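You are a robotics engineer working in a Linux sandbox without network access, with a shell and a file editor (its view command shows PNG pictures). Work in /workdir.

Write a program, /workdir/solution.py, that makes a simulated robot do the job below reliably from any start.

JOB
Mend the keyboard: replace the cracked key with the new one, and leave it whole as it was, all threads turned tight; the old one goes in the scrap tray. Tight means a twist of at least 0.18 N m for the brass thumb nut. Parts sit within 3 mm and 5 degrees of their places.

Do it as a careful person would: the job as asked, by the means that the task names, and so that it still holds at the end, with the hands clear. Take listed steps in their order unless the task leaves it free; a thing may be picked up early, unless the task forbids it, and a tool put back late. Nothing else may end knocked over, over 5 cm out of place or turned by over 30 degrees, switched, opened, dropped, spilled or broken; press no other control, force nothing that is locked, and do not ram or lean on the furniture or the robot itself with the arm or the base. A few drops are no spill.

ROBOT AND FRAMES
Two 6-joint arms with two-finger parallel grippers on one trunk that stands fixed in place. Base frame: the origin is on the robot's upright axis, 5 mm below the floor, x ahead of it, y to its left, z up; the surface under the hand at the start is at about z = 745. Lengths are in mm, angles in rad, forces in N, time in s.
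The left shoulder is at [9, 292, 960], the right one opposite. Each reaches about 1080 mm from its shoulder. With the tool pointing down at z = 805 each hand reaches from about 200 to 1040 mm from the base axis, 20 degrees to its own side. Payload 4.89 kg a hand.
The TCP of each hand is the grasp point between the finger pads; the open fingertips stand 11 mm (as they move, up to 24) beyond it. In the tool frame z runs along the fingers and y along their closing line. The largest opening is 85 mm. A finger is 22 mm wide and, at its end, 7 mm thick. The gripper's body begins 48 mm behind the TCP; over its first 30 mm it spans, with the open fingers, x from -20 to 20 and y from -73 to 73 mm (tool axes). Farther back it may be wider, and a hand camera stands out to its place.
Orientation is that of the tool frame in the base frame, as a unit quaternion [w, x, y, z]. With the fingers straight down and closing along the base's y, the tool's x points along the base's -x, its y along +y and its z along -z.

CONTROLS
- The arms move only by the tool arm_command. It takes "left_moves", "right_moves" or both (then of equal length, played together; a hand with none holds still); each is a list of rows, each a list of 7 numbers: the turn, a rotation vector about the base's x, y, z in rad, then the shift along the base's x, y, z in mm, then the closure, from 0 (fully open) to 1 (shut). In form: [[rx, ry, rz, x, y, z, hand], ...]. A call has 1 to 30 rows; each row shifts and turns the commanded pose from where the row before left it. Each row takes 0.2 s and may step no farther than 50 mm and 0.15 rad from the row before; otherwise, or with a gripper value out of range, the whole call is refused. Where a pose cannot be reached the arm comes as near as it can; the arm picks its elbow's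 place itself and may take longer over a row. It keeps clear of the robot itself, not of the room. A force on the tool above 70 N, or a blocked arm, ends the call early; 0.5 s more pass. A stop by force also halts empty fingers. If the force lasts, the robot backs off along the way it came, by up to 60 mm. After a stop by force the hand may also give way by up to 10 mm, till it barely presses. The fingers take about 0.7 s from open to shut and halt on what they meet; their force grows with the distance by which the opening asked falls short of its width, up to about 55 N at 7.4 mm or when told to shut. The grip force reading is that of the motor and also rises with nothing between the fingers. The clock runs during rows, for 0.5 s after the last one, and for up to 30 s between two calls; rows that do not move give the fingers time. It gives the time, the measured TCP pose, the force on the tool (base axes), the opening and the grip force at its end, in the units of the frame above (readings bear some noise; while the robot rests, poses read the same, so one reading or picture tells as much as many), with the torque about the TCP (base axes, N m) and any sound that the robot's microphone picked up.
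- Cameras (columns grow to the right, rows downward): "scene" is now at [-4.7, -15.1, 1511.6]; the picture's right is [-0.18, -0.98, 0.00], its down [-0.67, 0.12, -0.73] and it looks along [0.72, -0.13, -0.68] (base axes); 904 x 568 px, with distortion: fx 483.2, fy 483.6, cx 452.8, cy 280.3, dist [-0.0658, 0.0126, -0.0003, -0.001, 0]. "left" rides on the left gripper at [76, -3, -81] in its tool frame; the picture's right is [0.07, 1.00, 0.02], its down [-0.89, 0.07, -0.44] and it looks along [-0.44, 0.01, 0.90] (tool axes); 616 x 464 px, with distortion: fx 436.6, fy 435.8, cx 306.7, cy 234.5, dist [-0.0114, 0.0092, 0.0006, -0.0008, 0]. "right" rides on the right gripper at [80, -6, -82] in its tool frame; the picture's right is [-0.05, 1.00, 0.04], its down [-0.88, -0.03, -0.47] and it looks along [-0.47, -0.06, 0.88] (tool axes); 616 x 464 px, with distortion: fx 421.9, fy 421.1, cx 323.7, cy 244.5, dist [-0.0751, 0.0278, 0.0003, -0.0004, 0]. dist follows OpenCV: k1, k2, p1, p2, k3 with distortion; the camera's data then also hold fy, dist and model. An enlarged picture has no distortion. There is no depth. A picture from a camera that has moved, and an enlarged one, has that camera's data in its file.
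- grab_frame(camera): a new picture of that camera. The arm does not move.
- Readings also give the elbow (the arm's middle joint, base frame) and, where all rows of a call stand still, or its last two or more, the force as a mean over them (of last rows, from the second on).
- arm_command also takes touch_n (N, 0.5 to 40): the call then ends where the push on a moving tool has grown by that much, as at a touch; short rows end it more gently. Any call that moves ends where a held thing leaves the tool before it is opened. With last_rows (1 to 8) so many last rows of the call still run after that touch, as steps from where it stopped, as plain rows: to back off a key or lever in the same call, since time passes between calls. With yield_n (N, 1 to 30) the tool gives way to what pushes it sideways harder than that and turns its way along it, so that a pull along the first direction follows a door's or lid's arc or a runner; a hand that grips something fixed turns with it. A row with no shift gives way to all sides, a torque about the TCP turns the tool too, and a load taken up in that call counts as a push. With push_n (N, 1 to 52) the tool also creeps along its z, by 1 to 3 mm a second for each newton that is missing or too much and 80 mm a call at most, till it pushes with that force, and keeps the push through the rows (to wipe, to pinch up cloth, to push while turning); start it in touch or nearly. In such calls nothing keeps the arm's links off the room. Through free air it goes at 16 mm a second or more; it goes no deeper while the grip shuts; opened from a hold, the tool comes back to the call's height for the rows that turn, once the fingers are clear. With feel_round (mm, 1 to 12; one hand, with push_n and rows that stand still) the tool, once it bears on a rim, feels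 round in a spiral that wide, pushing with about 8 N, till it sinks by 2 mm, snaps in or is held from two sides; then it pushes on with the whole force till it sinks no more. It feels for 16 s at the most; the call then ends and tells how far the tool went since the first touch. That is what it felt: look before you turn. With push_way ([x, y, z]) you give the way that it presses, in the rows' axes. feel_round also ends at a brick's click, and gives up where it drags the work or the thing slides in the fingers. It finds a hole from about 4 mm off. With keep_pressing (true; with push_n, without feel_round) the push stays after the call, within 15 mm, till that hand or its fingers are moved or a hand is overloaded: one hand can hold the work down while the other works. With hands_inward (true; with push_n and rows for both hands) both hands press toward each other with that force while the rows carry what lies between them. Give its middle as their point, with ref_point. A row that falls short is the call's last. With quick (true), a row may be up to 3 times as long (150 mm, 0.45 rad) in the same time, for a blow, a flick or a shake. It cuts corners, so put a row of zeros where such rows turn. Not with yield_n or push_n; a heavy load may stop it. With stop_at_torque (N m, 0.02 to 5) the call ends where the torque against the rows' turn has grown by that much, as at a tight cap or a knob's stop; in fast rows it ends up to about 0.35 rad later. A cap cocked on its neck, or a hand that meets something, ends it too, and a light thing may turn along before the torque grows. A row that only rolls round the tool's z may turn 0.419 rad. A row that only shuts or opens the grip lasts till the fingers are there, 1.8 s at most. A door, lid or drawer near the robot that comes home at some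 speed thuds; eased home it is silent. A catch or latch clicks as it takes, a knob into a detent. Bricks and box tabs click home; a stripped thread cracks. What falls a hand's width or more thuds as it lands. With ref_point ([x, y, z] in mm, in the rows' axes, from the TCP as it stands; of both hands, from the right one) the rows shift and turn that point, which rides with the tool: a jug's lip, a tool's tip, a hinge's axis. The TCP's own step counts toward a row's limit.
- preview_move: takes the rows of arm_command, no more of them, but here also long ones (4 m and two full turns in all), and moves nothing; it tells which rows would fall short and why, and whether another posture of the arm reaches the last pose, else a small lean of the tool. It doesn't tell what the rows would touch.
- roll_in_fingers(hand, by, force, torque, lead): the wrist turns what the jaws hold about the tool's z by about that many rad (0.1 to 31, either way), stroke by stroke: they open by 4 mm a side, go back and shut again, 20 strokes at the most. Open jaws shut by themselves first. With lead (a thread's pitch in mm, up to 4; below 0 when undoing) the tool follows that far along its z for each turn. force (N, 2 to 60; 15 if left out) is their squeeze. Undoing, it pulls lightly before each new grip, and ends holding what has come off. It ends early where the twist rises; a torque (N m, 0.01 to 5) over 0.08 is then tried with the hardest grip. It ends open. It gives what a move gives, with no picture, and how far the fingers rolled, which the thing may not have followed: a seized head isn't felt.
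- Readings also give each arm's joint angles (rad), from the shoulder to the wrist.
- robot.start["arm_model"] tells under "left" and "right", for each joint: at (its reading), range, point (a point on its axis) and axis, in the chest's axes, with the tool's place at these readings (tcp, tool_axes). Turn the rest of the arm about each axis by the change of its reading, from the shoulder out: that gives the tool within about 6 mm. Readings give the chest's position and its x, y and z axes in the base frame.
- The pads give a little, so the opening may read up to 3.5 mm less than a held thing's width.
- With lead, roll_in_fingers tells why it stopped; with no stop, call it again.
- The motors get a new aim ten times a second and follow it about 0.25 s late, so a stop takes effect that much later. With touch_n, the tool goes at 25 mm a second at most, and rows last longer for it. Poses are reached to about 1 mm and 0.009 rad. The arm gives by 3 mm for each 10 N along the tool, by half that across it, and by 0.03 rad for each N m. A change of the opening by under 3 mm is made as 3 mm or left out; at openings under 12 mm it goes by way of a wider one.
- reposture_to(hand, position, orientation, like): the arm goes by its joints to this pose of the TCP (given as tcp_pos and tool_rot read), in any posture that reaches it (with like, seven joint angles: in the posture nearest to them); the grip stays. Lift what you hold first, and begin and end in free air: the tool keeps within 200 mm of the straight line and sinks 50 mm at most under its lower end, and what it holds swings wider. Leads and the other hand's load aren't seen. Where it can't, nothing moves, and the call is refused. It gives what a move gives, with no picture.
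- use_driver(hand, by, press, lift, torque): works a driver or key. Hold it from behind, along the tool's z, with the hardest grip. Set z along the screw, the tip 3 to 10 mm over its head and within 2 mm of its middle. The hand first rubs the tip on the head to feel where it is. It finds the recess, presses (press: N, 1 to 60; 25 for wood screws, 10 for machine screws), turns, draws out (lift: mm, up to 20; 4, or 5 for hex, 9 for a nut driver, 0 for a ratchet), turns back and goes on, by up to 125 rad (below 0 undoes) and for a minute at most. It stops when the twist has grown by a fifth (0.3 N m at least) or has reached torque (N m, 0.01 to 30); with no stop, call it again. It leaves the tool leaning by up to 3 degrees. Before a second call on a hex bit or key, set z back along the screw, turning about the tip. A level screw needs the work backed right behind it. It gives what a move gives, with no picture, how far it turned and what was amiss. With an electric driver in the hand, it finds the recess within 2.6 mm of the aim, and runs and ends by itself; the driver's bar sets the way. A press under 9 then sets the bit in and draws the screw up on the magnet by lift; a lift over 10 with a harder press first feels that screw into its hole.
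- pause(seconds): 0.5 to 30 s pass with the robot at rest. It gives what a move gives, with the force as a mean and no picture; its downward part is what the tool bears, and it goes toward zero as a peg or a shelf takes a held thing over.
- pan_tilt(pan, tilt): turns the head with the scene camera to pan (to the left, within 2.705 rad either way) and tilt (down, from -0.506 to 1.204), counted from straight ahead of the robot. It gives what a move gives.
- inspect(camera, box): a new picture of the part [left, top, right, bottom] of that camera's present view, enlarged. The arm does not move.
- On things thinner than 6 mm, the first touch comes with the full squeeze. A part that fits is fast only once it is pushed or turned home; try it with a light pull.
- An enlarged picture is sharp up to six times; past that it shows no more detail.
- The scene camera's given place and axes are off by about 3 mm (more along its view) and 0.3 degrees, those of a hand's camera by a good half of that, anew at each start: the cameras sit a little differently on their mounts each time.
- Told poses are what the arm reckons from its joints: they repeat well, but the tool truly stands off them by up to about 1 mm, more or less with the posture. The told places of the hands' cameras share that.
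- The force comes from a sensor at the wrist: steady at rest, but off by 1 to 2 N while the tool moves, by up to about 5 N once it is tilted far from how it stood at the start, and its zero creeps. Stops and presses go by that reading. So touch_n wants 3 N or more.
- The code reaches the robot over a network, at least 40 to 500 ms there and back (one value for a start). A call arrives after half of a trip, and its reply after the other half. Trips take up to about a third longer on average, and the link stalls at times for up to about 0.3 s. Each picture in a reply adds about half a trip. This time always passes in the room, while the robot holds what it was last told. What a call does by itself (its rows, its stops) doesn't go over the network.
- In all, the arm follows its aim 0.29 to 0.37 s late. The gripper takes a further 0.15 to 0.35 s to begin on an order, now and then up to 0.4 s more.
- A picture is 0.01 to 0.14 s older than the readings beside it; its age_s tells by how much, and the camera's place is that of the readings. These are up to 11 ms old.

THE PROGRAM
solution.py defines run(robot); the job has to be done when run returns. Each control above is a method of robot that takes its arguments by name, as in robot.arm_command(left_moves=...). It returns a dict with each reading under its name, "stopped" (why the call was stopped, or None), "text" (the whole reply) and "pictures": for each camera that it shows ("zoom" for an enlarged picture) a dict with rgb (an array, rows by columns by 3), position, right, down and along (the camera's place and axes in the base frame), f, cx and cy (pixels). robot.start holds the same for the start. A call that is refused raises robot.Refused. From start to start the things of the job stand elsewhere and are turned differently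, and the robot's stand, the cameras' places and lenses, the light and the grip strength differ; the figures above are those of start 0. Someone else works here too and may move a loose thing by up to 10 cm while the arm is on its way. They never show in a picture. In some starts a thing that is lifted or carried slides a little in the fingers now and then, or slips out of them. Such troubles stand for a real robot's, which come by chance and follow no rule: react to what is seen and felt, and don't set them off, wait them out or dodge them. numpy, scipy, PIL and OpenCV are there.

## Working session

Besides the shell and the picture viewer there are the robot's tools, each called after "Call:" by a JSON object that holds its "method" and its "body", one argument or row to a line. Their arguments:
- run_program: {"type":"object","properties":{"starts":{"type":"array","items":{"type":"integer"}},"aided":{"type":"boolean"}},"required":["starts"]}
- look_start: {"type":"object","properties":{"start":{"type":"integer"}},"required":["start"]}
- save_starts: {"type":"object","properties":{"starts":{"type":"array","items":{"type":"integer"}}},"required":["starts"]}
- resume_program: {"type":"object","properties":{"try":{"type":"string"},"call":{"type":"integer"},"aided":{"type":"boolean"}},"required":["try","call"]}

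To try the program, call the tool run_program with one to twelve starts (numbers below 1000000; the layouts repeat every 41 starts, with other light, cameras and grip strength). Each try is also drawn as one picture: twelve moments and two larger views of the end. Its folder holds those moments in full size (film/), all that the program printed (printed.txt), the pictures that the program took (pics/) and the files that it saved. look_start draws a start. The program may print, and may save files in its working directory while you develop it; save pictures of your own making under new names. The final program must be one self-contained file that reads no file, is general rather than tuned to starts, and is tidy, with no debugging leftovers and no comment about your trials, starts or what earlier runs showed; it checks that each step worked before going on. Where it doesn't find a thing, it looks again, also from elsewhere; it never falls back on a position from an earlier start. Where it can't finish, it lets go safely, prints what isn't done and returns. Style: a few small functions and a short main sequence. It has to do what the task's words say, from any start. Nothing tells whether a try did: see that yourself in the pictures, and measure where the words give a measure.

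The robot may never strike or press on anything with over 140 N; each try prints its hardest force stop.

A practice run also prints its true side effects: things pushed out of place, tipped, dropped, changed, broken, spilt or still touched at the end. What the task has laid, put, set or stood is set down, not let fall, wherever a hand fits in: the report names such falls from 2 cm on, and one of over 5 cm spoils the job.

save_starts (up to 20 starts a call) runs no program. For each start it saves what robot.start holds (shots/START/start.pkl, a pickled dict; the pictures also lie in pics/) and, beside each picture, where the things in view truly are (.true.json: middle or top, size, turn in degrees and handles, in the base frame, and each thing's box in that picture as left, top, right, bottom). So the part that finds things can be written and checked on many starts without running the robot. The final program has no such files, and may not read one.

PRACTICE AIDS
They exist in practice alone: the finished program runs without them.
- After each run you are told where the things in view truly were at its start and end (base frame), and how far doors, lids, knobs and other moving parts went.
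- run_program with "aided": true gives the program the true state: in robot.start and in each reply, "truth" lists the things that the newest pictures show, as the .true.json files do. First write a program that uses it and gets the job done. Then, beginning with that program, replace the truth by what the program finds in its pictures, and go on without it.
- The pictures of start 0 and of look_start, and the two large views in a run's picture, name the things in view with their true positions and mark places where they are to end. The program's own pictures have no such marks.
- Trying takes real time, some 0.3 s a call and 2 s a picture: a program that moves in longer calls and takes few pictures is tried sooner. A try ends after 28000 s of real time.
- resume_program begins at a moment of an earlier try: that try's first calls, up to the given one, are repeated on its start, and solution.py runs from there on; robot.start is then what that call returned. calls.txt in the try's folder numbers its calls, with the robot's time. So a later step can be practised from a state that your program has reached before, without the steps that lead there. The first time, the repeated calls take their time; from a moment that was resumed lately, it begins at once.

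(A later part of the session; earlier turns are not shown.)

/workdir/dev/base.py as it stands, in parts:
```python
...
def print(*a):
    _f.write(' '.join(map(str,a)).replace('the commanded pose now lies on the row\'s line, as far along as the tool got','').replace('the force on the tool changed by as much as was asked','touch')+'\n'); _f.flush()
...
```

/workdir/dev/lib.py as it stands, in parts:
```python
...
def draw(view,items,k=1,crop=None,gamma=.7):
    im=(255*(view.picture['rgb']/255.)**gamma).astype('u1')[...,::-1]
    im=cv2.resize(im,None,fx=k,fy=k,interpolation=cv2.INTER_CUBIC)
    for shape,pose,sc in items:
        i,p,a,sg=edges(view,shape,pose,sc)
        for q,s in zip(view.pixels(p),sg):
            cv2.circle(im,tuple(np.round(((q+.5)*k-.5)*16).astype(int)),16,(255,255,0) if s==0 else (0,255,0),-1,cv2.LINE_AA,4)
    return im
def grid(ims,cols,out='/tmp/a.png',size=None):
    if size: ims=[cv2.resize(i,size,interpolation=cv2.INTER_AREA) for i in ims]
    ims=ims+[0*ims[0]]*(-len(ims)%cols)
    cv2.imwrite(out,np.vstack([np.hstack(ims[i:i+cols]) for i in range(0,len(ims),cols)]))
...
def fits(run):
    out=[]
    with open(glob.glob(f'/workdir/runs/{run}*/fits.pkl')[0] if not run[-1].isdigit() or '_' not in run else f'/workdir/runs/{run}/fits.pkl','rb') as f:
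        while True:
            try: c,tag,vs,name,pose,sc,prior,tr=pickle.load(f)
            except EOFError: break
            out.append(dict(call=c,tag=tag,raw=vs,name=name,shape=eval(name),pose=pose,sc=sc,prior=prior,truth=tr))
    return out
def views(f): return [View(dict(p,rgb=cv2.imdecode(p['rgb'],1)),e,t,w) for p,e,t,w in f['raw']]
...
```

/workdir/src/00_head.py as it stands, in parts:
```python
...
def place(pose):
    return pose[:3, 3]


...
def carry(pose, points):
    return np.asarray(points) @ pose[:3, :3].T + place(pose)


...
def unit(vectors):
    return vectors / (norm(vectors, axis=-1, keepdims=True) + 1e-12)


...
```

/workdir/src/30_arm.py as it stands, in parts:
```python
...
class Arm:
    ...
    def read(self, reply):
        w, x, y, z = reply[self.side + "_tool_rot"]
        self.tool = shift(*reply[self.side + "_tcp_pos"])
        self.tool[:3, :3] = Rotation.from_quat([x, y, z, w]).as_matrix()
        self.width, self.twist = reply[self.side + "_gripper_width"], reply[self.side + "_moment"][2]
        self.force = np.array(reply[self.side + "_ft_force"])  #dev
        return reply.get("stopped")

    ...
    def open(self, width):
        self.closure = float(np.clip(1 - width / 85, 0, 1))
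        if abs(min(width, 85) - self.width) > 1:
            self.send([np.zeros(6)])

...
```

```bash
cd /workdir && sed -n 290,573p src/40_bench.py
```

```text
    def locate(self, part):
        """Find the part, on the table or on the keyboard, unless its place is known."""
        if part.known:
            return
        for point in self.whereabouts(part):
            quality, face, pose = self.spot(part, self.close_views(part, point), point, 125)
            if 0.27 < quality <= 0.35:
                quality, face, pose = self.spot(part, self.close_views(part, place(pose)), place(pose), 40)
            if quality > 0.35:
                part.lie_on(face)
                part.pose, part.known = part.turned_like(pose, self.keyboard if part.period == ROUND else pose), True
                return
        raise Trouble(f"the {part.name} was not found")

    def look(self, arm, part):
        """Views of the part by the hand's camera and by the scene camera, both tied to the keyboard."""
        hand, scene = arm.camera.look(), self.scene.look(carry(part.pose, part.corners), arm)
        self.seen = fit([hand], BODY, self.keyboard, self.scale, [1, 1, 0.5, 0, 0, 0.003], FINE[1:])[0]
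        fit([scene], BODY, self.seen, self.scale, [0] * 7 + [1.5, 1.5], FINE[1:])
        log('look', mils(np.eye(4), inv(self.keyboard @ part.seat) @ self.seen @ part.seat), place(inv(camera_pose(scene.picture) @ self.scene.error) @ scene.eye))  #dev
        keep('seat', [hand, scene], BODY, self.seen, self.scale, self.keyboard)  #dev
        return [hand, scene]

    def confirm(self, views, part, freedom, upsets=(shift(),)):
        """Correct the part's pose by both views, or else by the hand's alone; it counts as lost if it isn't there."""
        for chosen in views, views[:1]:
            pose, _, quality = best_fit(chosen, part.shape, [(part.pose @ upset, self.scale) for upset in upsets], freedom)
            log('confirm', len(chosen), part.name, round(quality, 2), 'moved', mils(np.eye(4), inv(part.pose) @ pose), error(part, pose))  #dev
            keep('conf', chosen, part.shape, pose, self.scale, part.pose)  #dev
            part.known = quality > 0.27
            if part.known:
                part.pose = pose
                return
        raise Trouble(f"the {part.name} is not where it was")

    def is_bare(self, part, spot):
        """Whether the table showed one even colour round the spot where the part would lie."""
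        foot = np.dstack(np.meshgrid(np.linspace(-1, 1, 30) * (part.corners.max() + 10), np.arange(-20, 21, 5), 0))
        patch = sample(self.overview.image, self.overview.pixels(carry(spot, foot)))
        return np.percentile(norm(patch - np.median(patch, axis=(0, 1)), axis=2), 95) < 0.45

    def parking(self, part, tilt=np.eye(4)):
        """Poses for the part on free places of the table beside the keyboard; the nearest are kept for the nuts."""
        columns = (-180, -210) if part.kind is NUT else np.arange(-240, -400, -50) - abs(part.shape.corners).max()
        spots = [self.at(x, y, TABLE_LEVEL) for y, x in product(range(-175, 25, 28), columns)]
        spots = [spot for spot in spots if all(part.gap(spot, other.pose, other.corners) > 36 for other in self.others(part))]
        spots = [spot for spot in spots if all(part.gap(spot, *box) > 20 for box in self.blocked)]
        spots = [spot for spot in spots if self.is_bare(part, spot)] or spots
        return [spot @ about @ shift(z=-carry(tilt, part.corners)[:, 2].min()) @ tilt for spot, about in product(spots, part.turns)]

    # -- handling

    def is_home(self, part, pose):
        return norm(place(inv(self.keyboard @ part.seat) @ pose)[:2]) < 5

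    def opening(self, part):
        """How wide to open for the part: a key's neighbours leave the fingers little room."""
        return part.width + (max(15.3 * self.scale - 12, 3.2) if part.shape is KEY and self.is_home(part, part.pose) else 8)

    def stroke(self, arm, nut, way, steps):
        """Bring the open hand to the start of a stroke about the nut's stud. Returns the stroke's poses."""
        tools = [nut.pose @ turn(z=way * angle) @ nut.grip for angle in np.linspace(0.5, -0.5, steps + 1)]
        arm.open(self.opening(nut))
        arm.settle(tools[0])
        return tools

    def spin(self, arm, nut, way, torque):
        """Run the nut on (1) or off (-1): an upright hand rolls it, a slanting one swings round the stud."""
        if norm(lean_and_yaw(nut.grip)[0]) < 0.01:
            return arm.roll_nut(way, torque)
        for _ in range(45):
            tools = self.stroke(arm, nut, way, 7)
            arm.open(0)
            if arm.follow(tools, stop_at_torque=torque):
                break
            log('stroke', arm.tool[2, 3], arm.width, arm.twist, arm.force)  #dev
            nut.pose[2, 3] = np.clip(nut.pose[2, 3] - way / (2 * PI), *(self.seen @ nut.seat)[2, 3] + np.array([1, 6]))

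    def tighten(self, arm, nut):
        """Turn the seated nut on in small steps. Returns the greatest twist (N m) that it bore at rest."""
        tools, twists = self.stroke(arm, nut, 1, 25), [0]
        zero = arm.twist
        arm.open(0)
        for step in zip(tools, tools[1:]):
            if twists[-1] > 0.3 or arm.follow(step):
                break
            twists.append(arm.twist - zero)
        log('tighten', zero, np.round(100 * np.array(twists)), arm.width, arm.force)  #dev
        return max(twists)

    def take(self, arm, part, grip):
        """Grip the part, unscrew it if need be, and lift it."""
        self.travel(arm, self.hover(self.stance(arm, part, grip) @ grip))
        arm.open(self.opening(part))
        leeway = ([0.35, 0.35, 3], [shift(), shift(z=5)]) if part.screwed else ([3, 3, 0.7, 0, 0, 0.02],)
        self.confirm(self.look(arm, part), part, *leeway)
        tool = self.stance(arm, part, grip) @ grip
        arm.settle(self.hover(tool))
        if arm.lower(tool, gently=8, force=5) > part.depth - 3:
            part.known = False
            raise Trouble(f"the fingers met something over the {part.name}")
        part.grip, part.hold = grip, inv(shift(z=arm.tool[2, 3] - tool[2, 3]) @ grip)
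        if part.screwed:
            part.tight = False
            self.spin(arm, part, -1, torque=0.6)
        arm.open(0)
        log('grip', part.name, arm.width, part.width)  #dev
        if abs(arm.width - part.width) > 4:
            part.known = False
            raise Trouble(f"the fingers missed the {part.name}")
        if part.screwed:
            arm.move(shift(z=3) @ arm.tool, stride=0.4)
        arm.load, part.screwed = part, False
        if arm.move(self.hover(arm.tool, carry(part.hold, part.corners)), stride=5, touch_n=15):
            arm.load, part.screwed = None, part.shape is NUT
            raise Trouble(f"the {part.name} is stuck")

    def carry_over(self, arm, goal):
        part = arm.load
        self.travel(arm, self.hover(goal @ inv(part.hold), carry(part.hold, part.corners)))
        part.pose = arm.tool @ part.hold

    def release(self, arm, part):
        """Let go, draw back, and see where the part has come to lie."""
        arm.load = None
        arm.open(self.opening(part))
        arm.move(self.hover(arm.tool), stride=12)
        upsets = part.upsets if self.is_home(part, part.pose) else [shift()]
        self.confirm(self.look(arm, part), part, [3, 3, 2, 0.02, 0.02, 0.02], upsets)

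    def lay(self, arm, goal):
        """Set the held part down; a place where that fails is not tried again."""
        part = arm.load
        self.blocked.append((goal, part.corners))
        self.carry_over(arm, goal)
        if arm.lower(shift(z=-10) @ goal @ inv(part.hold), gently=25) > 28:
            raise Trouble(f"something is in the way of the {part.name}")
        self.blocked.pop()
        part.pose = goal
        self.release(arm, part)

    def insert(self, arm, goal):
        """Bring the held part down over its pins, stud or slots."""
        part = arm.load
        slack = 10.5 * self.scale if part.shape is NUT else 7
        for _ in range(3):
            self.carry_over(arm, goal)
            self.confirm(self.look(arm, part), part, [2, 0.7, 3, 0.003, 0.05, 0.005], part.upsets)
            part.hold = inv(arm.tool) @ part.pose
            tool = self.seen @ inv(self.keyboard) @ goal @ inv(part.hold)
            arm.settle(self.hover(tool, carry(part.hold, part.corners)))
            log('aligned', mils(tool, arm.tool), error(part, arm.tool @ part.hold, True))  #dev
            for radius in 0, 1.5, 2, 2.5:
                if radius and part.shape is NUT:
                    arm.send(np.zeros((5, 6)), push_n=5, feel_round=3)
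                elif radius:
                    arm.wiggle(radius)
                if arm.lower(shift(z=tool[2, 3] - 4 - arm.tool[2, 3]) @ arm.tool, part.entry + 8, 6 if radius else 4) < 4 + slack:
                    part.pose = goal
                    return
        raise Trouble(f"the {part.name} does not go into its place")

    def screw_on(self, arm, nut):
        """Grip the nut anew, deep and true to its stud, and turn it tight."""
        arm.load, nut.screwed = None, True
        arm.open(self.opening(nut))
        seated = self.seen @ inv(self.keyboard) @ nut.pose
        nut.pose = seated @ shift(z=6)
        arm.settle(nut.pose @ nut.grip)
        self.spin(arm, nut, 1, torque=0.25)
        nut.pose = seated @ shift(z=1.5)
        nut.tight, nut.pose = self.tighten(arm, nut) > 0.2, seated

    def mount(self, arm, goal):
        part = arm.load
        self.insert(arm, goal)
        if part.shape is NUT:
            self.screw_on(arm, part)
        self.release(arm, part)
        log('mounted', part.name, mils(np.eye(4), inv(self.seen @ part.seat) @ part.pose))  #dev

    def let_go(self):
        """Lay down what the hands hold and lift them clear."""
        for arm in self.arms:
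            if arm.load:
                part = arm.load
                self.lay(arm, min(self.stopovers(part), key=lambda spot: self.effort(arm, part, inv(part.hold), spot)))
            elif self.parts and self.hover(arm.tool)[2, 3] > arm.tool[2, 3] + 5:
                arm.open(arm.width + 5 * (arm.closure == 1))
                arm.move(self.hover(arm.tool), stride=12)

    def withdraw(self):
        """Move the hands clear; a part that can't be laid in a free place is set down where it is."""
        with suppress(Trouble):
            self.let_go()
        for arm in self.arms:
            with suppress(Trouble):
                if arm.load:
                    arm.lower(shift(z=-400) @ arm.tool, gently=0)
                    self.release(arm, arm.load)
        with suppress(Trouble):
            self.rest()

    def stopovers(self, part):
        """Places to lay the part down on its way, on the table or on the keyboard's cheeks."""
        perches = [self.at(x, y, -6) @ shift(z=part.height) for x, y in PERCHES.get(part.shape, [])]
        return self.parking(part) + [spot @ about for spot, about in product(perches, part.turns)]

    def bring(self, part, goals, finish, arms=None):
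        """Take the part to one of the goals and finish there, or lay it down on the way."""
        arm, grip, pose = self.plan(part, goals, arms or self.arms)
        log('== bring', part.name, arm.side, 'lean', lean_and_yaw(pose @ grip)[0], 'at', place(grip), 'to', place(inv(self.keyboard) @ pose))  #dev
        self.take(arm, part, grip)
        if any(pose is goal for goal in goals):
            finish(arm, pose)
        else:
            self.lay(arm, pose)

    def swing_over(self, nut):
        """Turn a fallen nut a quarter towards upright by swinging the hand."""
        def lay_turned(arm, goal):
            nut.hold = nut.hold @ frame
            nut.lie_on(face)
            self.lay(arm, goal @ frame)

        face, frame = nut.next_face()
        self.bring(nut, self.parking(nut, inv(frame))[::5], lay_turned)

    def hand_over(self, part):
        """Right a fallen key, rail or board: one hand holds it up, and the other takes it by its top."""
        def pass_on(_, goal):
            self.carry_over(giver, goal)
            part.pose, part.hold = part.pose @ frame, part.hold @ frame
            part.lie_on(face)
            grip = min(part.grips, key=lambda grip: self.effort(taker, part, grip, part.pose))
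            taker.open(part.width + 20)
            taker.move(part.pose @ grip @ shift(z=-100))
            taker.move(part.pose @ grip, stride=5, touch_n=5)
            taker.open(0)
            if abs(taker.width - part.width) > 4:
                taker.open(part.width + 20)
                raise Trouble(f"the {taker.side} hand missed the {part.name}")
            giver.load, taker.load, part.hold = None, part, inv(grip)
            giver.open(giver.width + 12)
            giver.move(giver.tool @ shift(z=-100), stride=12)

        face, frame = part.next_face()
        giver, taker = self.arms_by_distance(place(part.pose))
        meeting = shift(480, 0, self.at(0, 0, 260)[2, 3]) @ turn(z=0.6) @ turn(x=np.sign(giver.base[1]) * PI / 4)
        goals = [meeting @ about @ inv(frame) for about in part.turns]
        self.bring(part, [goal for goal in goals if goal[2, 2] > 0], pass_on, [giver])

    # -- the steps of the job: each tells whether it is done, and works towards that if it isn't

    def take_off(self, part):
        done = part.gap(part.pose, self.keyboard, self.scale * BODY.corners) > 0
        return done or self.bring(part, self.parking(part), self.lay)

    def put_on(self, part):
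        if part.face:
            return self.swing_over(part) if part.kind is NUT else self.hand_over(part)
        miss = step_between(np.eye(4), inv(self.seen @ part.seat) @ part.pose)
        angles = [0.08, 0.08, PI] if part.shape is NUT else [0.08, 0.04, 0.04]
        done = np.all(abs(miss) < [*angles, 2.5, 2.5, 3.5]) and part.tight
        turns = part.turns if part.shape is NUT else [np.eye(4)]
        return done or self.bring(part, [self.keyboard @ part.seat @ about for about in turns], self.mount)

    def scrap(self, part, tray):
        def is_inside():
            corners = carry(inv(tray.pose) @ part.pose, part.corners)
            return np.all(abs(corners[:, :2]) < tray.corners[-1, :2]) and corners[:, 2].mean() < 0

        def lay_in_tray(arm, goal):
            inside = inv(tray.pose) @ goal
            self.carry_over(arm, goal)
            self.confirm(self.look(arm, tray), tray, [3, 3, 0.5, 0, 0, 0.02])
            tray.known = False         # it gets a closer look once the hand is empty,
            self.lay(arm, tray.pose @ inside)
            part.known = is_inside()   # and so does the key if it seems to have missed

        return is_inside() or self.bring(part, [tray.pose @ about @ shift(10 * self.scale, y, part.height - 22 * self.scale)
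                                                for about, y in product(part.turns, (-8, 8))], lay_in_tray)
```

```bash
cd /workdir && cat dev/R.sh; dev/R.sh 044_start504 125 260 "" 220 | head -120
```

```text
#!/bin/bash
# R.sh run from to [pattern]
awk -v a=$2 -v b=$3 '$1>=a && $1<=b' /workdir/runs/$1/log.txt | grep -E "${4:-.}" | sed 's/\[ */[/g; s/  */ /g; s/\. / /g; s/\.\]/]/g' | cut -c1-${5:-140}; echo
 126 700 look [0 0 -0 -0 0 0] [-0.3 -0.3 0 ]
 126 700 confirm 2 cracked key 0.490 moved [-14.1 -12 6.3 -2.6 -0.6 4.3] no truth
 127 706 travel left [429.9 469.9 1199.9] lift 0 miss [4 -2 0 0 0.6 0.9] None
 128 710 travel right [575.9 -147.3 986.1] lift 0 miss [2.8 -0.2 -2.9 -0.2 0.3 -0.3] None
 130 714 travel right [540.1 -185.8 986.1] lift 0 miss [-1.8 -2.2 -4.1 0.3 -0.6 -0.5] None
 132 718 travel right [588 -207.2 986.1] lift 0 miss [1.2 6.2 -6.1 0.7 0 -0 ] None
 133 718 spotted scrap tray 3 face 0 [319.6 -83.3 -30.5] -1.832 0.51 no truth
 134 723 travel right [429.9 -470.1 1199.9] lift 0 miss [-4 2 8 -0.1 0.6 0.3] None
 136 723 spotted new key 1 face 2 [291.3 -85.4 -36.9] 1.312 0.35 0.35 0.37 ERR [22 -69.6 -12.2] tilt 0
 136 723 spotted new key 1 face 2 [-324.1 -41.2 -37.3] 3.028 0.12 0.15 0.17 ERR [539.4 -1.5 -12.6] tilt 0
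 137 731 travel right [564.9 -125.5 953.3] lift 0 miss [-0.1 -2.8 -3.6 0.6 0.1 -0.5] None
 139 736 travel right [536.9 -158.8 953.3] lift 0 miss [2.2 -1.7 -1.5 0.5 -0.1 -0.1] None
 141 740 travel right [577.5 -174.5 953.3] lift 0 miss [-3.7 -2.6 -0.5 0.8 0.1 -0.4] None
 142 740 spotted new key 3 face 0 [220.8 -107.7 -16.3] -1.691 0.68 0.22 0.12 ERR [-0.9 0.3 0.4] tilt 0
 142 740 == bring new key left lean [0 -0 0] at [-0 0 12.1] to [-44.3 -62 0 ]
 143 748 travel right [429.9 -470.1 1199.9] lift 0 miss [-0 0 4 -0.5 -0.5 -0.1] None
 144 754 travel left [523.6 -89.5 862 ] lift 0 miss [-2.4 -0.2 -0.9 1.5 -1.1 -0.6] None
 146 754 look [0 0 -0 -1.1 -0.2 0.3] [0.2 0.3 -0 ]
 146 754 confirm 2 new key 0.420 moved [0 0 10.6 -0.2 -0 -0.7] ERR [-1.1 0.2 -0.4] tilt 0
 150 764 lower 1.000 [0.1 0 0.1] 19.500
 151 766 grip new key 11.900 12.079
 153 776 travel left [501.9 178.6 861.4] lift 0 miss [6 0.8 1 0.6 0.9 0.6] None
 155 776 look [0 0 1.5 0.6 0.1 -0.6] [-0.2 -0.2 -0 ]
 155 776 confirm 2 new key 0.510 moved [-0.3 19.1 2.1 -3.1 0.1 3.9] ERR [-4 -0.5 3.7] tilt 1
 157 780 aligned [-1.1 2.8 1.6 0.2 -0.2 59.3] 
 158 783 lower 33.300 [0.7 -0.2 0.6] 11.900
 161 792 lower 31.400 [0 -0.1 -0.3] 11.900
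 164 802 lower 28.200 [0.6 -0.2 1.7] 11.900
 167 811 lower 28.200 [0.3 -0.4 1.9] 11.900
 168 813 travel left [504.8 179.3 857.6] lift 0 miss [0.7 -11.1 -0.8 -0.3 0.7 0.2] None
 170 813 look [0 0 1.2 0.6 -0 -0.8] [-0.1 -0.2 -0 ]
 170 813 confirm 2 new key 0.540 moved [-0.4 29.7 1.2 0.7 -0.1 -0.9] ERR [-3.9 -0 2.6] tilt 0
 172 817 aligned [1.1 0.5 -0.8 -0.2 -0.5 59.3] 
 173 820 lower 31.200 [0.4 0.4 1.5] 11.900
 176 829 lower 30.700 [-0.3 -0.2 1.2] 11.900
 179 839 lower 30.400 [-0.1 -0.2 1.5] 11.900
 182 849 lower 29.800 [0 -0.4 1.9] 11.900
 183 850 travel left [503.7 179.1 858.5] lift 0 miss [1.3 -17.6 2.2 -0.8 0.7 -1 ] None
 185 850 look [0 0 1 0.7 0.1 -0.4] [-0.2 -0.5 -0 ]
 185 850 confirm 2 new key 0.530 moved [-0.6 12.1 0.2 -0.4 -0.2 0.8] ERR [-4.1 -0.3 3.8] tilt 2
 188 856 aligned [-2.6 -4.1 1.5 0.2 -0.1 59.2] 
 189 858 lower 32.700 [-0.1 0.1 -0.8] 11.900
 192 868 lower 31.400 [-0.3 -0.8 0.9] 11.900
 195 877 lower 30.700 [0.2 -0.3 1.4] 11.900
 198 887 lower 30.800 [-0.1 -0.1 1.5] 11.900
 198 887 !! TROUBLE the new key does not go into its place
 199 891 travel left [606.6 191.7 857.7] lift 0 miss [-10.2 -3.4 4.4 1 0.3 -0.6] None
 200 895 lower 14.700 [0 0 -0.5] 11.900
 204 898 look [0 0 2.4 -0 -0.6 -0.2] [0.1 -1.3 -0 ]
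 204 898 confirm 2 new key 0.640 moved [3.4 -0.7 -5.7 4.2 -0.1 -0.1] ERR [-0.7 -0.2 0.2] tilt 0
 204 898 == bring new key left lean [0 -0 0] at [-0 0 12.1] to [-44.3 -62 0 ]
 205 900 travel left [606.9 189.7 862 ] lift 0 miss [1.9 1.8 -0.6 0.5 -0.4 0 ] None
 207 900 look [0 0 2.5 0.1 -0.4 -0.3] [-0.1 -1.3 0 ]
 207 900 confirm 2 new key 0.670 moved [-0 -0 -0.2 -0.2 0.1 -0 ] ERR [-0.9 -0.1 0.1] tilt 0
 209 906 lower -0.400 [-0.7 -0.6 0.1] 20.100
 210 908 grip new key 11.900 12.079
 212 914 travel left [501.9 178.6 860 ] lift 0 miss [-4 -0.5 -2.9 1 -0 0.2] None
 214 914 look [0 0 1.4 0.5 0.2 -0.6] [-0.5 -0.7 0 ]
 214 914 confirm 2 new key 0.540 moved [-0.3 32.2 2.2 -3.2 -0.1 2.5] ERR [-3.8 0.1 3.1] tilt 1
 215 917 aligned [1.3 2 5.8 -0.3 0.3 59.4] 
 216 920 lower 31.600 [0.1 -0.1 1 ] 11.900
 219 929 lower 30.400 [-0.5 0 1.3] 11.900
 222 939 lower 29.800 [0.1 -0.8 1.7] 11.900
 225 949 lower 30.100 [-0.2 -1 2.1] 11.900
 226 951 travel left [504.7 179.4 857.6] lift 0 miss [1.4 -14.1 3.2 0.7 -0.1 -0.7] None
 228 951 look [0 0 0.7 0.4 -0 -0.5] [-0.1 -0.2 -0 ]
 228 951 confirm 2 new key 0.490 moved [-0.8 3.6 1.7 -0.2 0.1 -0.1] ERR [-3.6 -0.9 3.2] tilt 2
 229 953 aligned [0.8 -2.6 -3.6 0.3 0.1 59.1] 
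 230 956 lower 31.400 [-0.2 -0.2 -0.3] 11.900
 233 965 lower 29.400 [-0.1 -0.6 1.7] 11.900
 236 975 lower 28.900 [-0.5 -0.4 1.4] 11.900
 239 985 lower 29.000 [0 -0.7 2.3] 11.900
 240 987 travel left [504.9 179.3 857.7] lift 0 miss [0.5 -16.7 2.9 0.3 0.4 -0.4] None
 242 987 look [0 0 0.4 0.3 0 -0.4] [-0.1 -0.1 -0 ]
 242 987 confirm 2 new key 0.500 moved [-0.8 7.9 0.6 -0.1 -0.4 0.3] ERR [-3.7 -0.9 2.9] tilt 2
 243 989 aligned [-1.3 -1.1 3.2 0.3 -0.2 58.6] 
 244 992 lower 31.200 [0.1 -0.1 1 ] 11.900
 247 1002 lower 29.700 [0.3 -0.4 0.8] 11.900
 250 1011 lower 29.500 [0.1 -0.4 1.1] 11.900
 253 1021 lower 29.700 [-0.2 -0.1 0.6] 11.900
 253 1021 !! TROUBLE the new key does not go into its place
 254 1025 travel left [607 190.9 857.4] lift 0 miss [-7.6 -2.1 -1.7 1.1 -0.1 0.2] None
 255 1029 lower 14.700 [-0.3 -0.2 0.4] 11.900
 259 1032 look [0 0 1.4 0.4 -0.3 0.2] [-0.3 -1.8 -0 ]
 259 1032 confirm 2 new key 0.640 moved [4.4 -1.5 -2.8 3.1 0 0.6] ERR [-0.6 0.7 0.9] tilt 0
 259 1032 == bring new key left lean [0 -0 0] at [-0 0 12.1] to [-44.3 -62 0 ]
 260 1034 travel left [606.7 190.8 862 ] lift 0 miss [-6.3 -6.3 -0.7 -0.2 0 0.4] None
```

```bash
cd /workdir && cat dev/spy.py; dev/R.sh 044_start500 262 290 "" 220; dev/R.sh 044_start501 200 222 "" 220; dev/R.sh 044_start502 152 175 "" 220;  dev/R.sh 044_start503 200 222 "" 220
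```

```text
# ---- development only
import pickle as _pk, time as _tm
np.set_printoptions(suppress=True, precision=1, linewidth=200)
_S = dict(t=0, truth={}, first={}, n=0, robot=None, seen={})
def log(*a):
    if _S['robot'] is None: return
    with open('log.txt', 'a') as f:
        f.write('%4d %5.0f ' % (_S.get('calls', 0), _S['t']) + ' '.join('%.3f' % x if isinstance(x, float) else str(x) for x in a) + '\n')
def mils(a, b):
    return step_between(a, b) * [1e3, 1e3, 1e3, 1, 1, 1]
def _note(d):
    _S['t'] = d.get('time', _S['t'])
    if d.get('truth') and d.get('pictures'):
        _S['truth'] = d['truth']
        for t in d['truth']: _S['first'].setdefault(t['name'], t)
    for k in d:
        if 'sound' in k and d[k]: log('   SOUND', d[k])
    if d.get('stopped') and 'as much as was asked' not in d['stopped'] and 'roll' not in str(d.keys()): log('   STOP', d['stopped'][:150])
def spy(robot):
    _S['robot'] = robot
    _note(robot.start)
    if 'left_tcp_pos' not in robot.start: robot.start.update({k: v for k, v in robot.pause(seconds=0.5).items() if k != 'pictures'})
    for name in ('arm_command', 'inspect', 'roll_in_fingers', 'grab_frame', 'pan_tilt', 'pause', 'preview_move', 'reposture_to'):
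        def wrapped(_f=getattr(robot, name), **kw):
            d = _f(**kw); _S['calls'] = _S.get('calls', 0) + 1; _note(d); return d
        setattr(robot, name, wrapped)
def error(part, pose, fresh=False):
    if not _S['truth'] or fresh: return ''
    c = carry(pose, part.corners.mean(0))
    ts = [t for t in _S['truth'] if part.name.split()[0] in t['name']]
    if not ts: return 'no truth'
    t = min(ts, key=lambda t: norm(c - t['centre']))
    return 'ERR %s tilt %s' % ((c - t['centre']) @ pose[:3, :3], t['tilt'])
def keep(tag, views, shape, pose, scale, prior=None):
    if _S['robot'] is None: return
    name = ([k for k, v in globals().items() if v is shape and k.isupper()] + [f'{k}[{i}].shape' for k, v in globals().items() if k.endswith('_FACES') for i, f in enumerate(v) if f.shape is shape])[0]
    _S['n'] += 1
    vs = [(dict(v.picture, rgb=cv2.imencode('.jpg', v.picture['rgb'], [1, 97])[1]), v.eye, v.tool, v.width) for v in views]
    with open('fits.pkl', 'ab') as f:
        _pk.dump((_S.get('calls', 0), tag, vs, name, pose, scale, prior, _S['truth']), f)
def spotted(b, part, views, found, point):
    if not found: return log('spotted nothing', part.name)
    q, face, pose = max(found, key=lambda f: f[0]); part.lie_on(face)
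    log('spotted', part.name, len(views), 'face', face, place(inv(b.keyboard) @ pose), heading(inv(b.keyboard) @ pose), ' '.join('%.2f' % max([0] + [f[0] for f in found if f[1] == k]) for k in range(len(part.faces))), error(part, pose))
    keep('spot', views, part.shape, pose, b.scale, dict(point=point, kb=b.keyboard, index=b.parts.index(part), parts=[(p.name, p.face, p.pose, p.known) for p in b.parts]))
def final():
    log('END cpu', _tm.process_time())
 263 1257 tighten 0.010 [0 12 44] 23.700 [0 1.6 0.5]
 267 1261 look [0 0 -2.3 0.5 -0.4 0.6] [0.1 -1 0 ]
 267 1261 confirm 2 thumb nut 0.680 moved [13.5 -0.4 0.2 0.5 0.2 1.8] ERR [0.8 -0.4 1.8] tilt 0
 267 1261 mounted thumb nut [13.5 -0.3 4.2 -0 -0.1 1 ]
 267 1261 == bring thumb nut left lean [-0 -0 0] at [-0 -0 12.5] to [95.8 0 19.2]
 268 1265 travel left [615.2 326.5 878.5] lift 0 miss [-6 -1.4 -3.5 0.1 -0.1 -0.1] None
 270 1265 look [0 0 0.4 0.6 -0.4 0.1] [0.4 0.1 0 ]
 270 1265 confirm 2 thumb nut 0.580 moved [0 -0 -0 -0 0.1 0.1] ERR [0.4 0.4 -1.1] tilt 0
 272 1274 lower -0.600 [0.5 0 0.3] 30.800
 273 1276 grip thumb nut 0.000 23.084
 273 1276 !! TROUBLE the fingers missed the thumb nut
 276 1284 travel left [615.7 327.8 918.7] lift 0 miss [0.7 5.6 2 0.1 -0.2 0.7] None
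 279 1291 travel left [614 326.4 918.7] lift 0 miss [-0.3 8 -3.3 0.3 0.3 0.9] None
 281 1296 travel left [615.9 325.2 918.7] lift 0 miss [1.6 6.1 0.5 -0.6 -0.3 -0.4] None
 282 1296 spotted thumb nut 3 face 0 [-190.9 -193 -44 ] -0.003 0.66 0.36 0.45 ERR [-0.5 0.2 -0 ] tilt 0
 282 1296 == bring thumb nut left lean [-0 -0 0] at [-0 -0 12.5] to [95.8 0 19.2]
 283 1307 travel left [542.1 360.5 878.5] lift 0 miss [-6.6 0 -2 -0.3 -0.5 -0.2] None
 286 1309 look [0 0 1.9 0.8 0.2 0.2] [1.1 -0 -0 ]
 286 1309 confirm 2 thumb nut 0.540 moved [0 -0 0 0.2 0.4 -0.2] ERR [-0.3 0.6 -0.2] tilt 0
 288 1318 lower 0.400 [0 0.2 0.4] 31.200
 289 1320 grip thumb nut 23.200 23.084

 203 943 look [0 0 0.2 0.5 -0.8 -0.2] [-0.5 -0.4 -0 ]
 203 943 confirm 2 stop rail 0.460 moved [-8.8 -3 0.9 -0.1 -0.5 -0.5] ERR [0.6 -0.3 -0.7] tilt 0
 203 943 mounted stop rail [-8.8 -3 0.7 -0.6 0.3 -0.2]
 203 943 == bring thumb nut right lean [-0 -0 0] at [0 0 10.7] to [-109 -0 21.9]
 204 948 travel right [693.8 -351 881.8] lift 0 miss [-3.9 2.4 -4.7 0.5 -0.3 0.7] None
 206 948 look [0 0 -1 1.3 0.1 -0 ] [-1.2 -0 0 ]
 206 948 confirm 2 thumb nut 0.720 moved [-0 0 -0 -0.1 0 -0.3] ERR [0 -0.8 -1.4] tilt 0
 208 956 lower 0.200 [0.1 -0.3 0.1] 34.400
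 209 958 grip thumb nut 0.000 26.262
 209 958 !! TROUBLE the fingers missed the thumb nut
 212 967 travel right [694.6 -349.5 916 ] lift 0 miss [-3.4 -2.2 5.4 0.7 -0.3 -0.1] None
 215 974 travel right [692.1 -350.9 916 ] lift 0 miss [-2.2 -3.9 -4.3 0.3 0 -0.3] None
 217 978 travel right [694.2 -352.8 916 ] lift 0 miss [-2.8 -0.3 -4.5 -0.2 0.1 -0.3] None
 218 978 spotted thumb nut 3 face 0 [-184.4 71.9 -50.7] 0.000 0.58 0.31 0.44 ERR [0.2 0.8 -0.6] tilt 0
 218 978 == bring thumb nut right lean [0 -0 0] at [-0 0 10.7] to [-109 -0 21.9]
 219 986 travel right [617.3 -323.2 881.8] lift 0 miss [0.9 0.8 6.2 -0.1 0.2 -0.2] None
 222 988 look [0 0 0.8 0.3 -0.4 0.3] [0.5 -1.5 0 ]
 222 988 confirm 2 thumb nut 0.560 moved [-0 -0 -0 -1.2 -0 1.3] ERR [-1 0.7 0.7] tilt 0

 155 759 look [0 0 0.6 0.1 -0.1 -0.6] [0.2 -0.7 -0 ]
 155 759 confirm 2 new key 0.640 moved [8 16.2 2.7 0.2 -0.3 -1.3] ERR [-0.4 0 -1 ] tilt 0
 155 759 mounted new key [8 16.2 2.1 0.1 -0.2 -0.6]
 155 759 == bring stop rail left lean [0 -0 0] at [0 -0 13.3] to [0 0 5.8]
 156 764 travel left [487.5 520 871.7] lift 0 miss [0.3 0.1 -6.2 0.5 -0.5 -0 ] None
 159 766 look [0 0 0 0 0 -0] [0 -0 0]
 159 766 confirm 2 stop rail 0.580 moved [-0 0 -0.2 0.1 -0.1 0.1] ERR [1 0.4 -1.1] tilt 0
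 161 774 lower 0.200 [0.3 -0.2 -0.2] 30.700
 162 776 grip stop rail 0.000 23.301
 162 776 !! TROUBLE the fingers missed the stop rail
 165 786 travel left [482.7 541.5 966.6] lift 0 miss [-6.9 -2.2 4.4 1.2 -0.1 -0.7] None
 168 793 travel left [468.5 508.7 966.6] lift 0 miss [-5.8 -1.6 -1.7 -0.1 0.4 0.5] None
 170 797 travel left [504.1 505.9 966.6] lift 0 miss [-5.6 2.1 0.9 -0.7 0.8 1 ] None
 171 797 spotted stop rail 3 face 0 [-320.5 -69.2 -46.2] 0.025 0.45 0.18 ERR [-0.9 0.8 0.7] tilt 0
 171 797 == bring stop rail left lean [0 -0 0] at [0 -0 13.3] to [0 0 5.8]
 172 801 travel left [533.8 496.9 871.7] lift 0 miss [-2.9 2.8 2.6 -0.6 -0 -0.3] None
 175 803 look [0 0 0 0 0 -0] [0.4 -1 0 ]
 175 803 confirm 2 stop rail 0.530 moved [0 0 -2.5 2 0.6 -0.3] ERR [1.1 1.4 0.4] tilt 0

 202 1022 look [0 0 -1.5 -0.1 0.1 -0.2] [-0.2 -0.9 0 ]
 202 1022 confirm 2 thumb nut 0.790 moved [9.7 2.1 -0.1 0.4 -0.6 2.3] ERR [0.2 -2.5 1.7] tilt 0
 202 1022 mounted thumb nut [9.7 2.1 1.1 0.4 -0.7 2.2]
 202 1022 == bring thumb nut left lean [-0 -0 0] at [-0 -0 12] to [99.5 0 20 ]
 203 1025 travel left [507.8 343.6 867.7] lift 0 miss [-4.7 4.5 -3.3 -0.3 -0.3 -1 ] None
 205 1025 look [0 0 0.9 0 -0.5 -0.4] [0.1 0.1 0 ]
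 205 1025 confirm 2 thumb nut 0.600 moved [0 0 -0 0.1 0.1 -0 ] ERR [-0.4 -1.2 -0.8] tilt 0
 209 1036 lower -0.100 [0.3 -0.3 -0.3] 32.000
 210 1038 grip thumb nut 0.000 23.985
 210 1038 !! TROUBLE the fingers missed the thumb nut
 213 1046 travel left [508.1 345 906.2] lift 0 miss [0 -0 4.3 0.2 0 0.6] None
 216 1052 travel left [506.4 343.3 906.2] lift 0 miss [2.3 -3.9 -2.7 -0.1 0.3 0.4] None
 218 1056 travel left [508.5 342.2 906.2] lift 0 miss [3 -6.6 -1.9 1.8 -0.1 0.6] None
 219 1056 spotted thumb nut 3 face 0 [-186.7 -22.2 -46.6] 0.000 0.64 0.27 0.40 ERR [-0.1 -1 -0.9] tilt 0
 219 1056 == bring thumb nut left lean [-0 -0 0] at [-0 -0 12] to [99.5 0 20 ]
 220 1067 travel left [606 341.2 867.7] lift 0 miss [3.9 3.9 10.5 -0.3 -0.8 -0 ] None
```

```bash
cd /workdir && cat dev/show.py dev/lib.py | head -120; dev/R.sh 044_start504 360 410 "" 200; dev/R.sh 044_start504 0 45 "calib|scene" 200
```

```text
exec(open('/workdir/dev/lib.py').read())
run=sys.argv[1]; sel=sys.argv[2:]; ims=[]
for f in fits(run):
    if str(f['call']) in sel or f['tag'] in sel or f['name'] in sel:
        for v in views(f):
            im=draw(v,[] if 'plain' in sel else [(f['shape'],f['pose'],f['sc'])]); cv2.putText(im,f"{f['call']} {f['tag']} {f['name']}",(5,20),0,.7,(0,255,255),2); ims.append(im)
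n=len(ims); cols=min(n,3) if n<=6 else 4 if n<=16 else 5
grid(ims,cols,size=(616,462) if n<=6 else (464,348) if n<=16 else (380,285))
import sys,glob,pickle,time,json
sys.path.insert(0,'/workdir/dev')
import vis
for f in sorted(glob.glob('/workdir/src/*.py')): exec(compile(open(f).read(),f,'exec'))
exec(open("/workdir/dev/spy.py").read())
np.set_printoptions(suppress=True,precision=2,linewidth=200)
def tkb(s):
    o,y,sc=vis.true_frame(s); return shift(*o)@turn(z=y),sc
def load(s):
    V=pickle.load(open(sorted(glob.glob(f'/workdir/runs/*_start{s}/views.pkl'))[-1],'rb'))
    return {k:View(*v) for k,v in V.items()}
def draw(view,items,k=1,crop=None,gamma=.7):
    im=(255*(view.picture['rgb']/255.)**gamma).astype('u1')[...,::-1]
    im=cv2.resize(im,None,fx=k,fy=k,interpolation=cv2.INTER_CUBIC)
    for shape,pose,sc in items:
        i,p,a,sg=edges(view,shape,pose,sc)
        for q,s in zip(view.pixels(p),sg):
            cv2.circle(im,tuple(np.round(((q+.5)*k-.5)*16).astype(int)),16,(255,255,0) if s==0 else (0,255,0),-1,cv2.LINE_AA,4)
    return im
def grid(ims,cols,out='/tmp/a.png',size=None):
    if size: ims=[cv2.resize(i,size,interpolation=cv2.INTER_AREA) for i in ims]
    ims=ims+[0*ims[0]]*(-len(ims)%cols)
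    cv2.imwrite(out,np.vstack([np.hstack(ims[i:i+cols]) for i in range(0,len(ims),cols)]))
def edge_report(shape,cases,minn=20,skip=lambda k:False):
    """per edge: outward offset and z offset"""
    lab=[]
    j=0
    for k,(o,z0,z1,t) in enumerate(shape.prisms):
        for e in range(len(o)):
            for zz in (z0,z1):
                d=unit(o[(e+1)%len(o)]-o[e])
                while j<len(shape.points) and shape.points[j,2]==zz and np.allclose(shape.tangents[j,:2],d):
                    lab.append((k,e if len(o)==4 else -1,zz)); j+=1
    A={}
    for v,pose,sc in cases:
        idx,px,n,g,w=match(v,shape,pose,sc,2.0)
        P=shape.points[idx];out=np.cross(shape.tangents[idx],UP)
        f=lambda Q:((v.pixels(carry(pose,sc*Q))-px)*n).sum(1)
        r=f(P);J=np.c_[f(P+out)-r,f(P+UP)-r,f(P+[1,0,0])-r,f(P+[0,1,0])-r]
        for i,a,b,c in zip(idx,J,r,w): A.setdefault(lab[i],[]).append([*a,b,c])
    res={}
    for k in sorted(A):
        M=np.array(A[k])
        if len(M)<minn or skip(k): continue
        J=M[:,:4] if k[1]<0 else M[:,:2]; x=np.zeros(J.shape[1])
        for wd in (3,2,1,1,.6,.6,.6):
            w=M[:,5]/(1+((M[:,4]+J@x)/wd)**2)**2; x=-np.linalg.solve((J.T*w)@J+.1*np.eye(len(x)),(J.T*w)@M[:,4])
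        o=shape.prisms[k[0]][0]
        if k[1]<0: c=o.mean(0); s=f'r{norm(o[0]-c)+x[0]:.2f} c({c[0]+x[2]:.2f},{c[1]+x[3]:.2f})'
        else: s=['y0','x1','y1','x0'][k[1]]+'=%.1f'%[o[0,1]-x[0],o[1,0]+x[0],o[2,1]+x[0],o[0,0]-x[0]][k[1]]
        res.setdefault(k[0],[]).append(f'{s} z{k[2]+x[1]:.1f} q{w.mean():.1f}')
    for k in res: print(k,' | '.join(res[k]))
def undist(p):
    K=np.array([[p['f'],0,p['cx']],[0,p['fy'],p['cy']],[0,0,1]]);K2=K.copy();K2[1,1]=K[0,0]
    return dict(p,rgb=cv2.undistort(p['rgb'],K,np.array(p['dist']),None,K2))
def start(s): return pickle.load(open(f'/workdir/shots/{s%41}/start.pkl','rb'))
def fits(run):
    out=[]
    with open(glob.glob(f'/workdir/runs/{run}*/fits.pkl')[0] if not run[-1].isdigit() or '_' not in run else f'/workdir/runs/{run}/fits.pkl','rb') as f:
        while True:
            try: c,tag,vs,name,pose,sc,prior,tr=pickle.load(f)
            except EOFError: break
            out.append(dict(call=c,tag=tag,raw=vs,name=name,shape=eval(name),pose=pose,sc=sc,prior=prior,truth=tr))
    return out
def views(f): return [View(dict(p,rgb=cv2.imdecode(p['rgb'],1)),e,t,w) for p,e,t,w in f['raw']]
def orth(v,P,S,z,ra,rb,res=.1,grid=10):
    pic=dict(v.picture,position=place(v.eye),right=v.eye[:3,0],down=v.eye[:3,1],along=v.eye[:3,2])
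    return vis.ortho(pic,carry(P,S*np.array([0,0,z])),S*P[:3,0],S*P[:3,1],ra,rb,res=res,grid=grid)
def zoom(v,shape,pose,sc,r=30,k=7,marks=True):
    x,y=v.pixels(carry(pose,sc*shape.corners.mean(0))).astype(int)
    p=dict(v.picture); p['rgb']=np.pad(p['rgb'],((r,r),(r,r),(0,0)))[y:y+2*r,x:x+2*r]; p['cx']-=x-r; p['cy']-=y-r
    return draw(View(p,v.eye,v.tool,v.width),[(shape,pose,sc)]*marks,k)
 360 1273 lower 30.000 [0.3 -0.2 1.2] 11.900
 363 1283 lower 30.100 [-1.1 0.1 1.4] 11.900
 366 1292 lower 29.500 [-1.6 -0.4 1.3] 11.900
 366 1292 !! TROUBLE the new key does not go into its place
 367 1296 travel left [606.8 191.4 859.2] lift 0 miss [-14.7 -7.9 2.5 1.2 0.2 -1.2] None
 368 1300 lower 14.900 [-0.6 0.2 0.2] 11.900
 372 1303 look [0 0 -0 0.8 0.2 0.4] [-0.9 -2 -0 ]
 372 1303 confirm 2 new key 0.620 moved [2.7 -1.4 -8 3.3 0.5 1.1] ERR [-0.7 0.2 1.4] tilt 0
 372 1303 == bring new key left lean [0 -0 0] at [-0 0 12.1] to [-44.3 -62 0 ]
 373 1306 travel left [607.2 190.7 862 ] lift 0 miss [-6.8 -3.5 0.2 -0.3 -0.7 -0.2] None
 375 1306 look [0 0 2.8 1.1 0.2 0.6] [-1.1 -2.4 -0 ]
 375 1306 confirm 2 new key 0.590 moved [-0 -0 0.2 0 0.2 0.4] ERR [-0.7 0.4 1.8] tilt 0
 377 1311 lower 0.800 [-0.1 0 0.4] 20.100
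 378 1313 grip new key 11.900 12.079
 380 1319 travel left [501.9 178.6 861.2] lift 0 miss [-4.2 1.5 -7.1 -0.1 0.8 0.5] None
 382 1319 look [0 0 0.3 0.3 0.4 -0.4] [-0.6 0 -0 ]
 382 1319 confirm 2 new key 0.540 moved [-0.3 24.3 -1.3 -2.5 0.2 1 ] ERR [-4.4 -0.5 3.8] tilt 1
 383 1322 aligned [-5.1 -2.6 -2.6 -0.6 -0.2 58.9] 
 384 1325 lower 31.600 [-0.3 0 0.3] 11.900
 387 1334 lower 29.800 [-1.5 -0.2 1.5] 11.900
 390 1344 lower 28.000 [-0.3 -0.5 0.9] 11.900
 393 1354 lower 28.000 [0 0.4 2.2] 11.900
 394 1356 travel left [504.1 179 860.3] lift 0 miss [0 -12 7.9 -0 0.7 -0.1] None
 396 1356 look [0 0 0.2 0.3 0.5 0.2] [-0.7 -0.2 -0 ]
 396 1356 confirm 2 new key 0.530 moved [0.5 3.4 8 3.2 -0.1 -3.4] ERR [-0.7 -0.3 -0.4] tilt 1
 399 1361 aligned [2.9 -0 -2.7 0.2 0.4 58.3] 
 400 1364 lower 26.400 [-0.2 0.1 0.5] 11.900
 403 1375 lower 3.200 [-0.2 -0.4 0.4] 11.900
 407 1379 look [0 0 -0.2 0.7 -0.1 -0.6] [-0.1 -0.3 0 ]
 407 1379 confirm 2 new key 0.590 moved [-1.2 3.4 -6 0.2 0.1 0.8] ERR [-1 -0.3 0.4] tilt 0
 407 1379 mounted new key [-1.2 3.4 -5.8 -0.5 0.1 1.4]
 407 1379 == bring stop rail left lean [-0 -0 0] at [-0 0 13.7] to [-0 0 5.7]
 408 1384 travel left [470.8 517.7 862 ] lift 0 miss [4.1 -2.9 -0.9 0.4 0.1 -0.4] None

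 8 10 scene keyboard [555.1 147.2 804.8] -1.315 0.914 0.490
 20 48 calibrate left 6 [573 151.2 789.8] -1.319 0.944 0.531 [-3.8 0.5 -0.3 0.3 1.3 1.6]
 33 88 calibrate right 6 [573.1 151.2 790 ] -1.321 0.944 0.572 [-0.9 -0.1 0.1 0.2 1 3.2]
 35 95 scene error [0.4 -0.3 0.3 0.6 -3.3 -7.7]
```

```bash
cd /workdir && cat > /tmp/q.py <<'E'
exec(open('/workdir/dev/lib.py').read())
F=fits('044_start504')
ims=[]
for f in F:
    if f['call'] in (214,396) and f['tag']=='conf':
        for v in views(f):
            print(f['call'], v.picture['rgb'].shape, unit(carry(inv(f['pose']),place(v.eye))))
            ims.append(draw(v,[(f['shape'],f['pose'],f['sc'])],k=1.5))
grid(ims,2,size=(924,640))
E
python3 /tmp/q.py
```

```text
214 (462, 616, 3) [-0.67 -0.02  0.74]
214 (571, 904, 3) [-0.66 -0.06  0.75]
396 (462, 616, 3) [-0.66 -0.01  0.75]
396 (571, 904, 3) [-0.63 -0.05  0.77]
```

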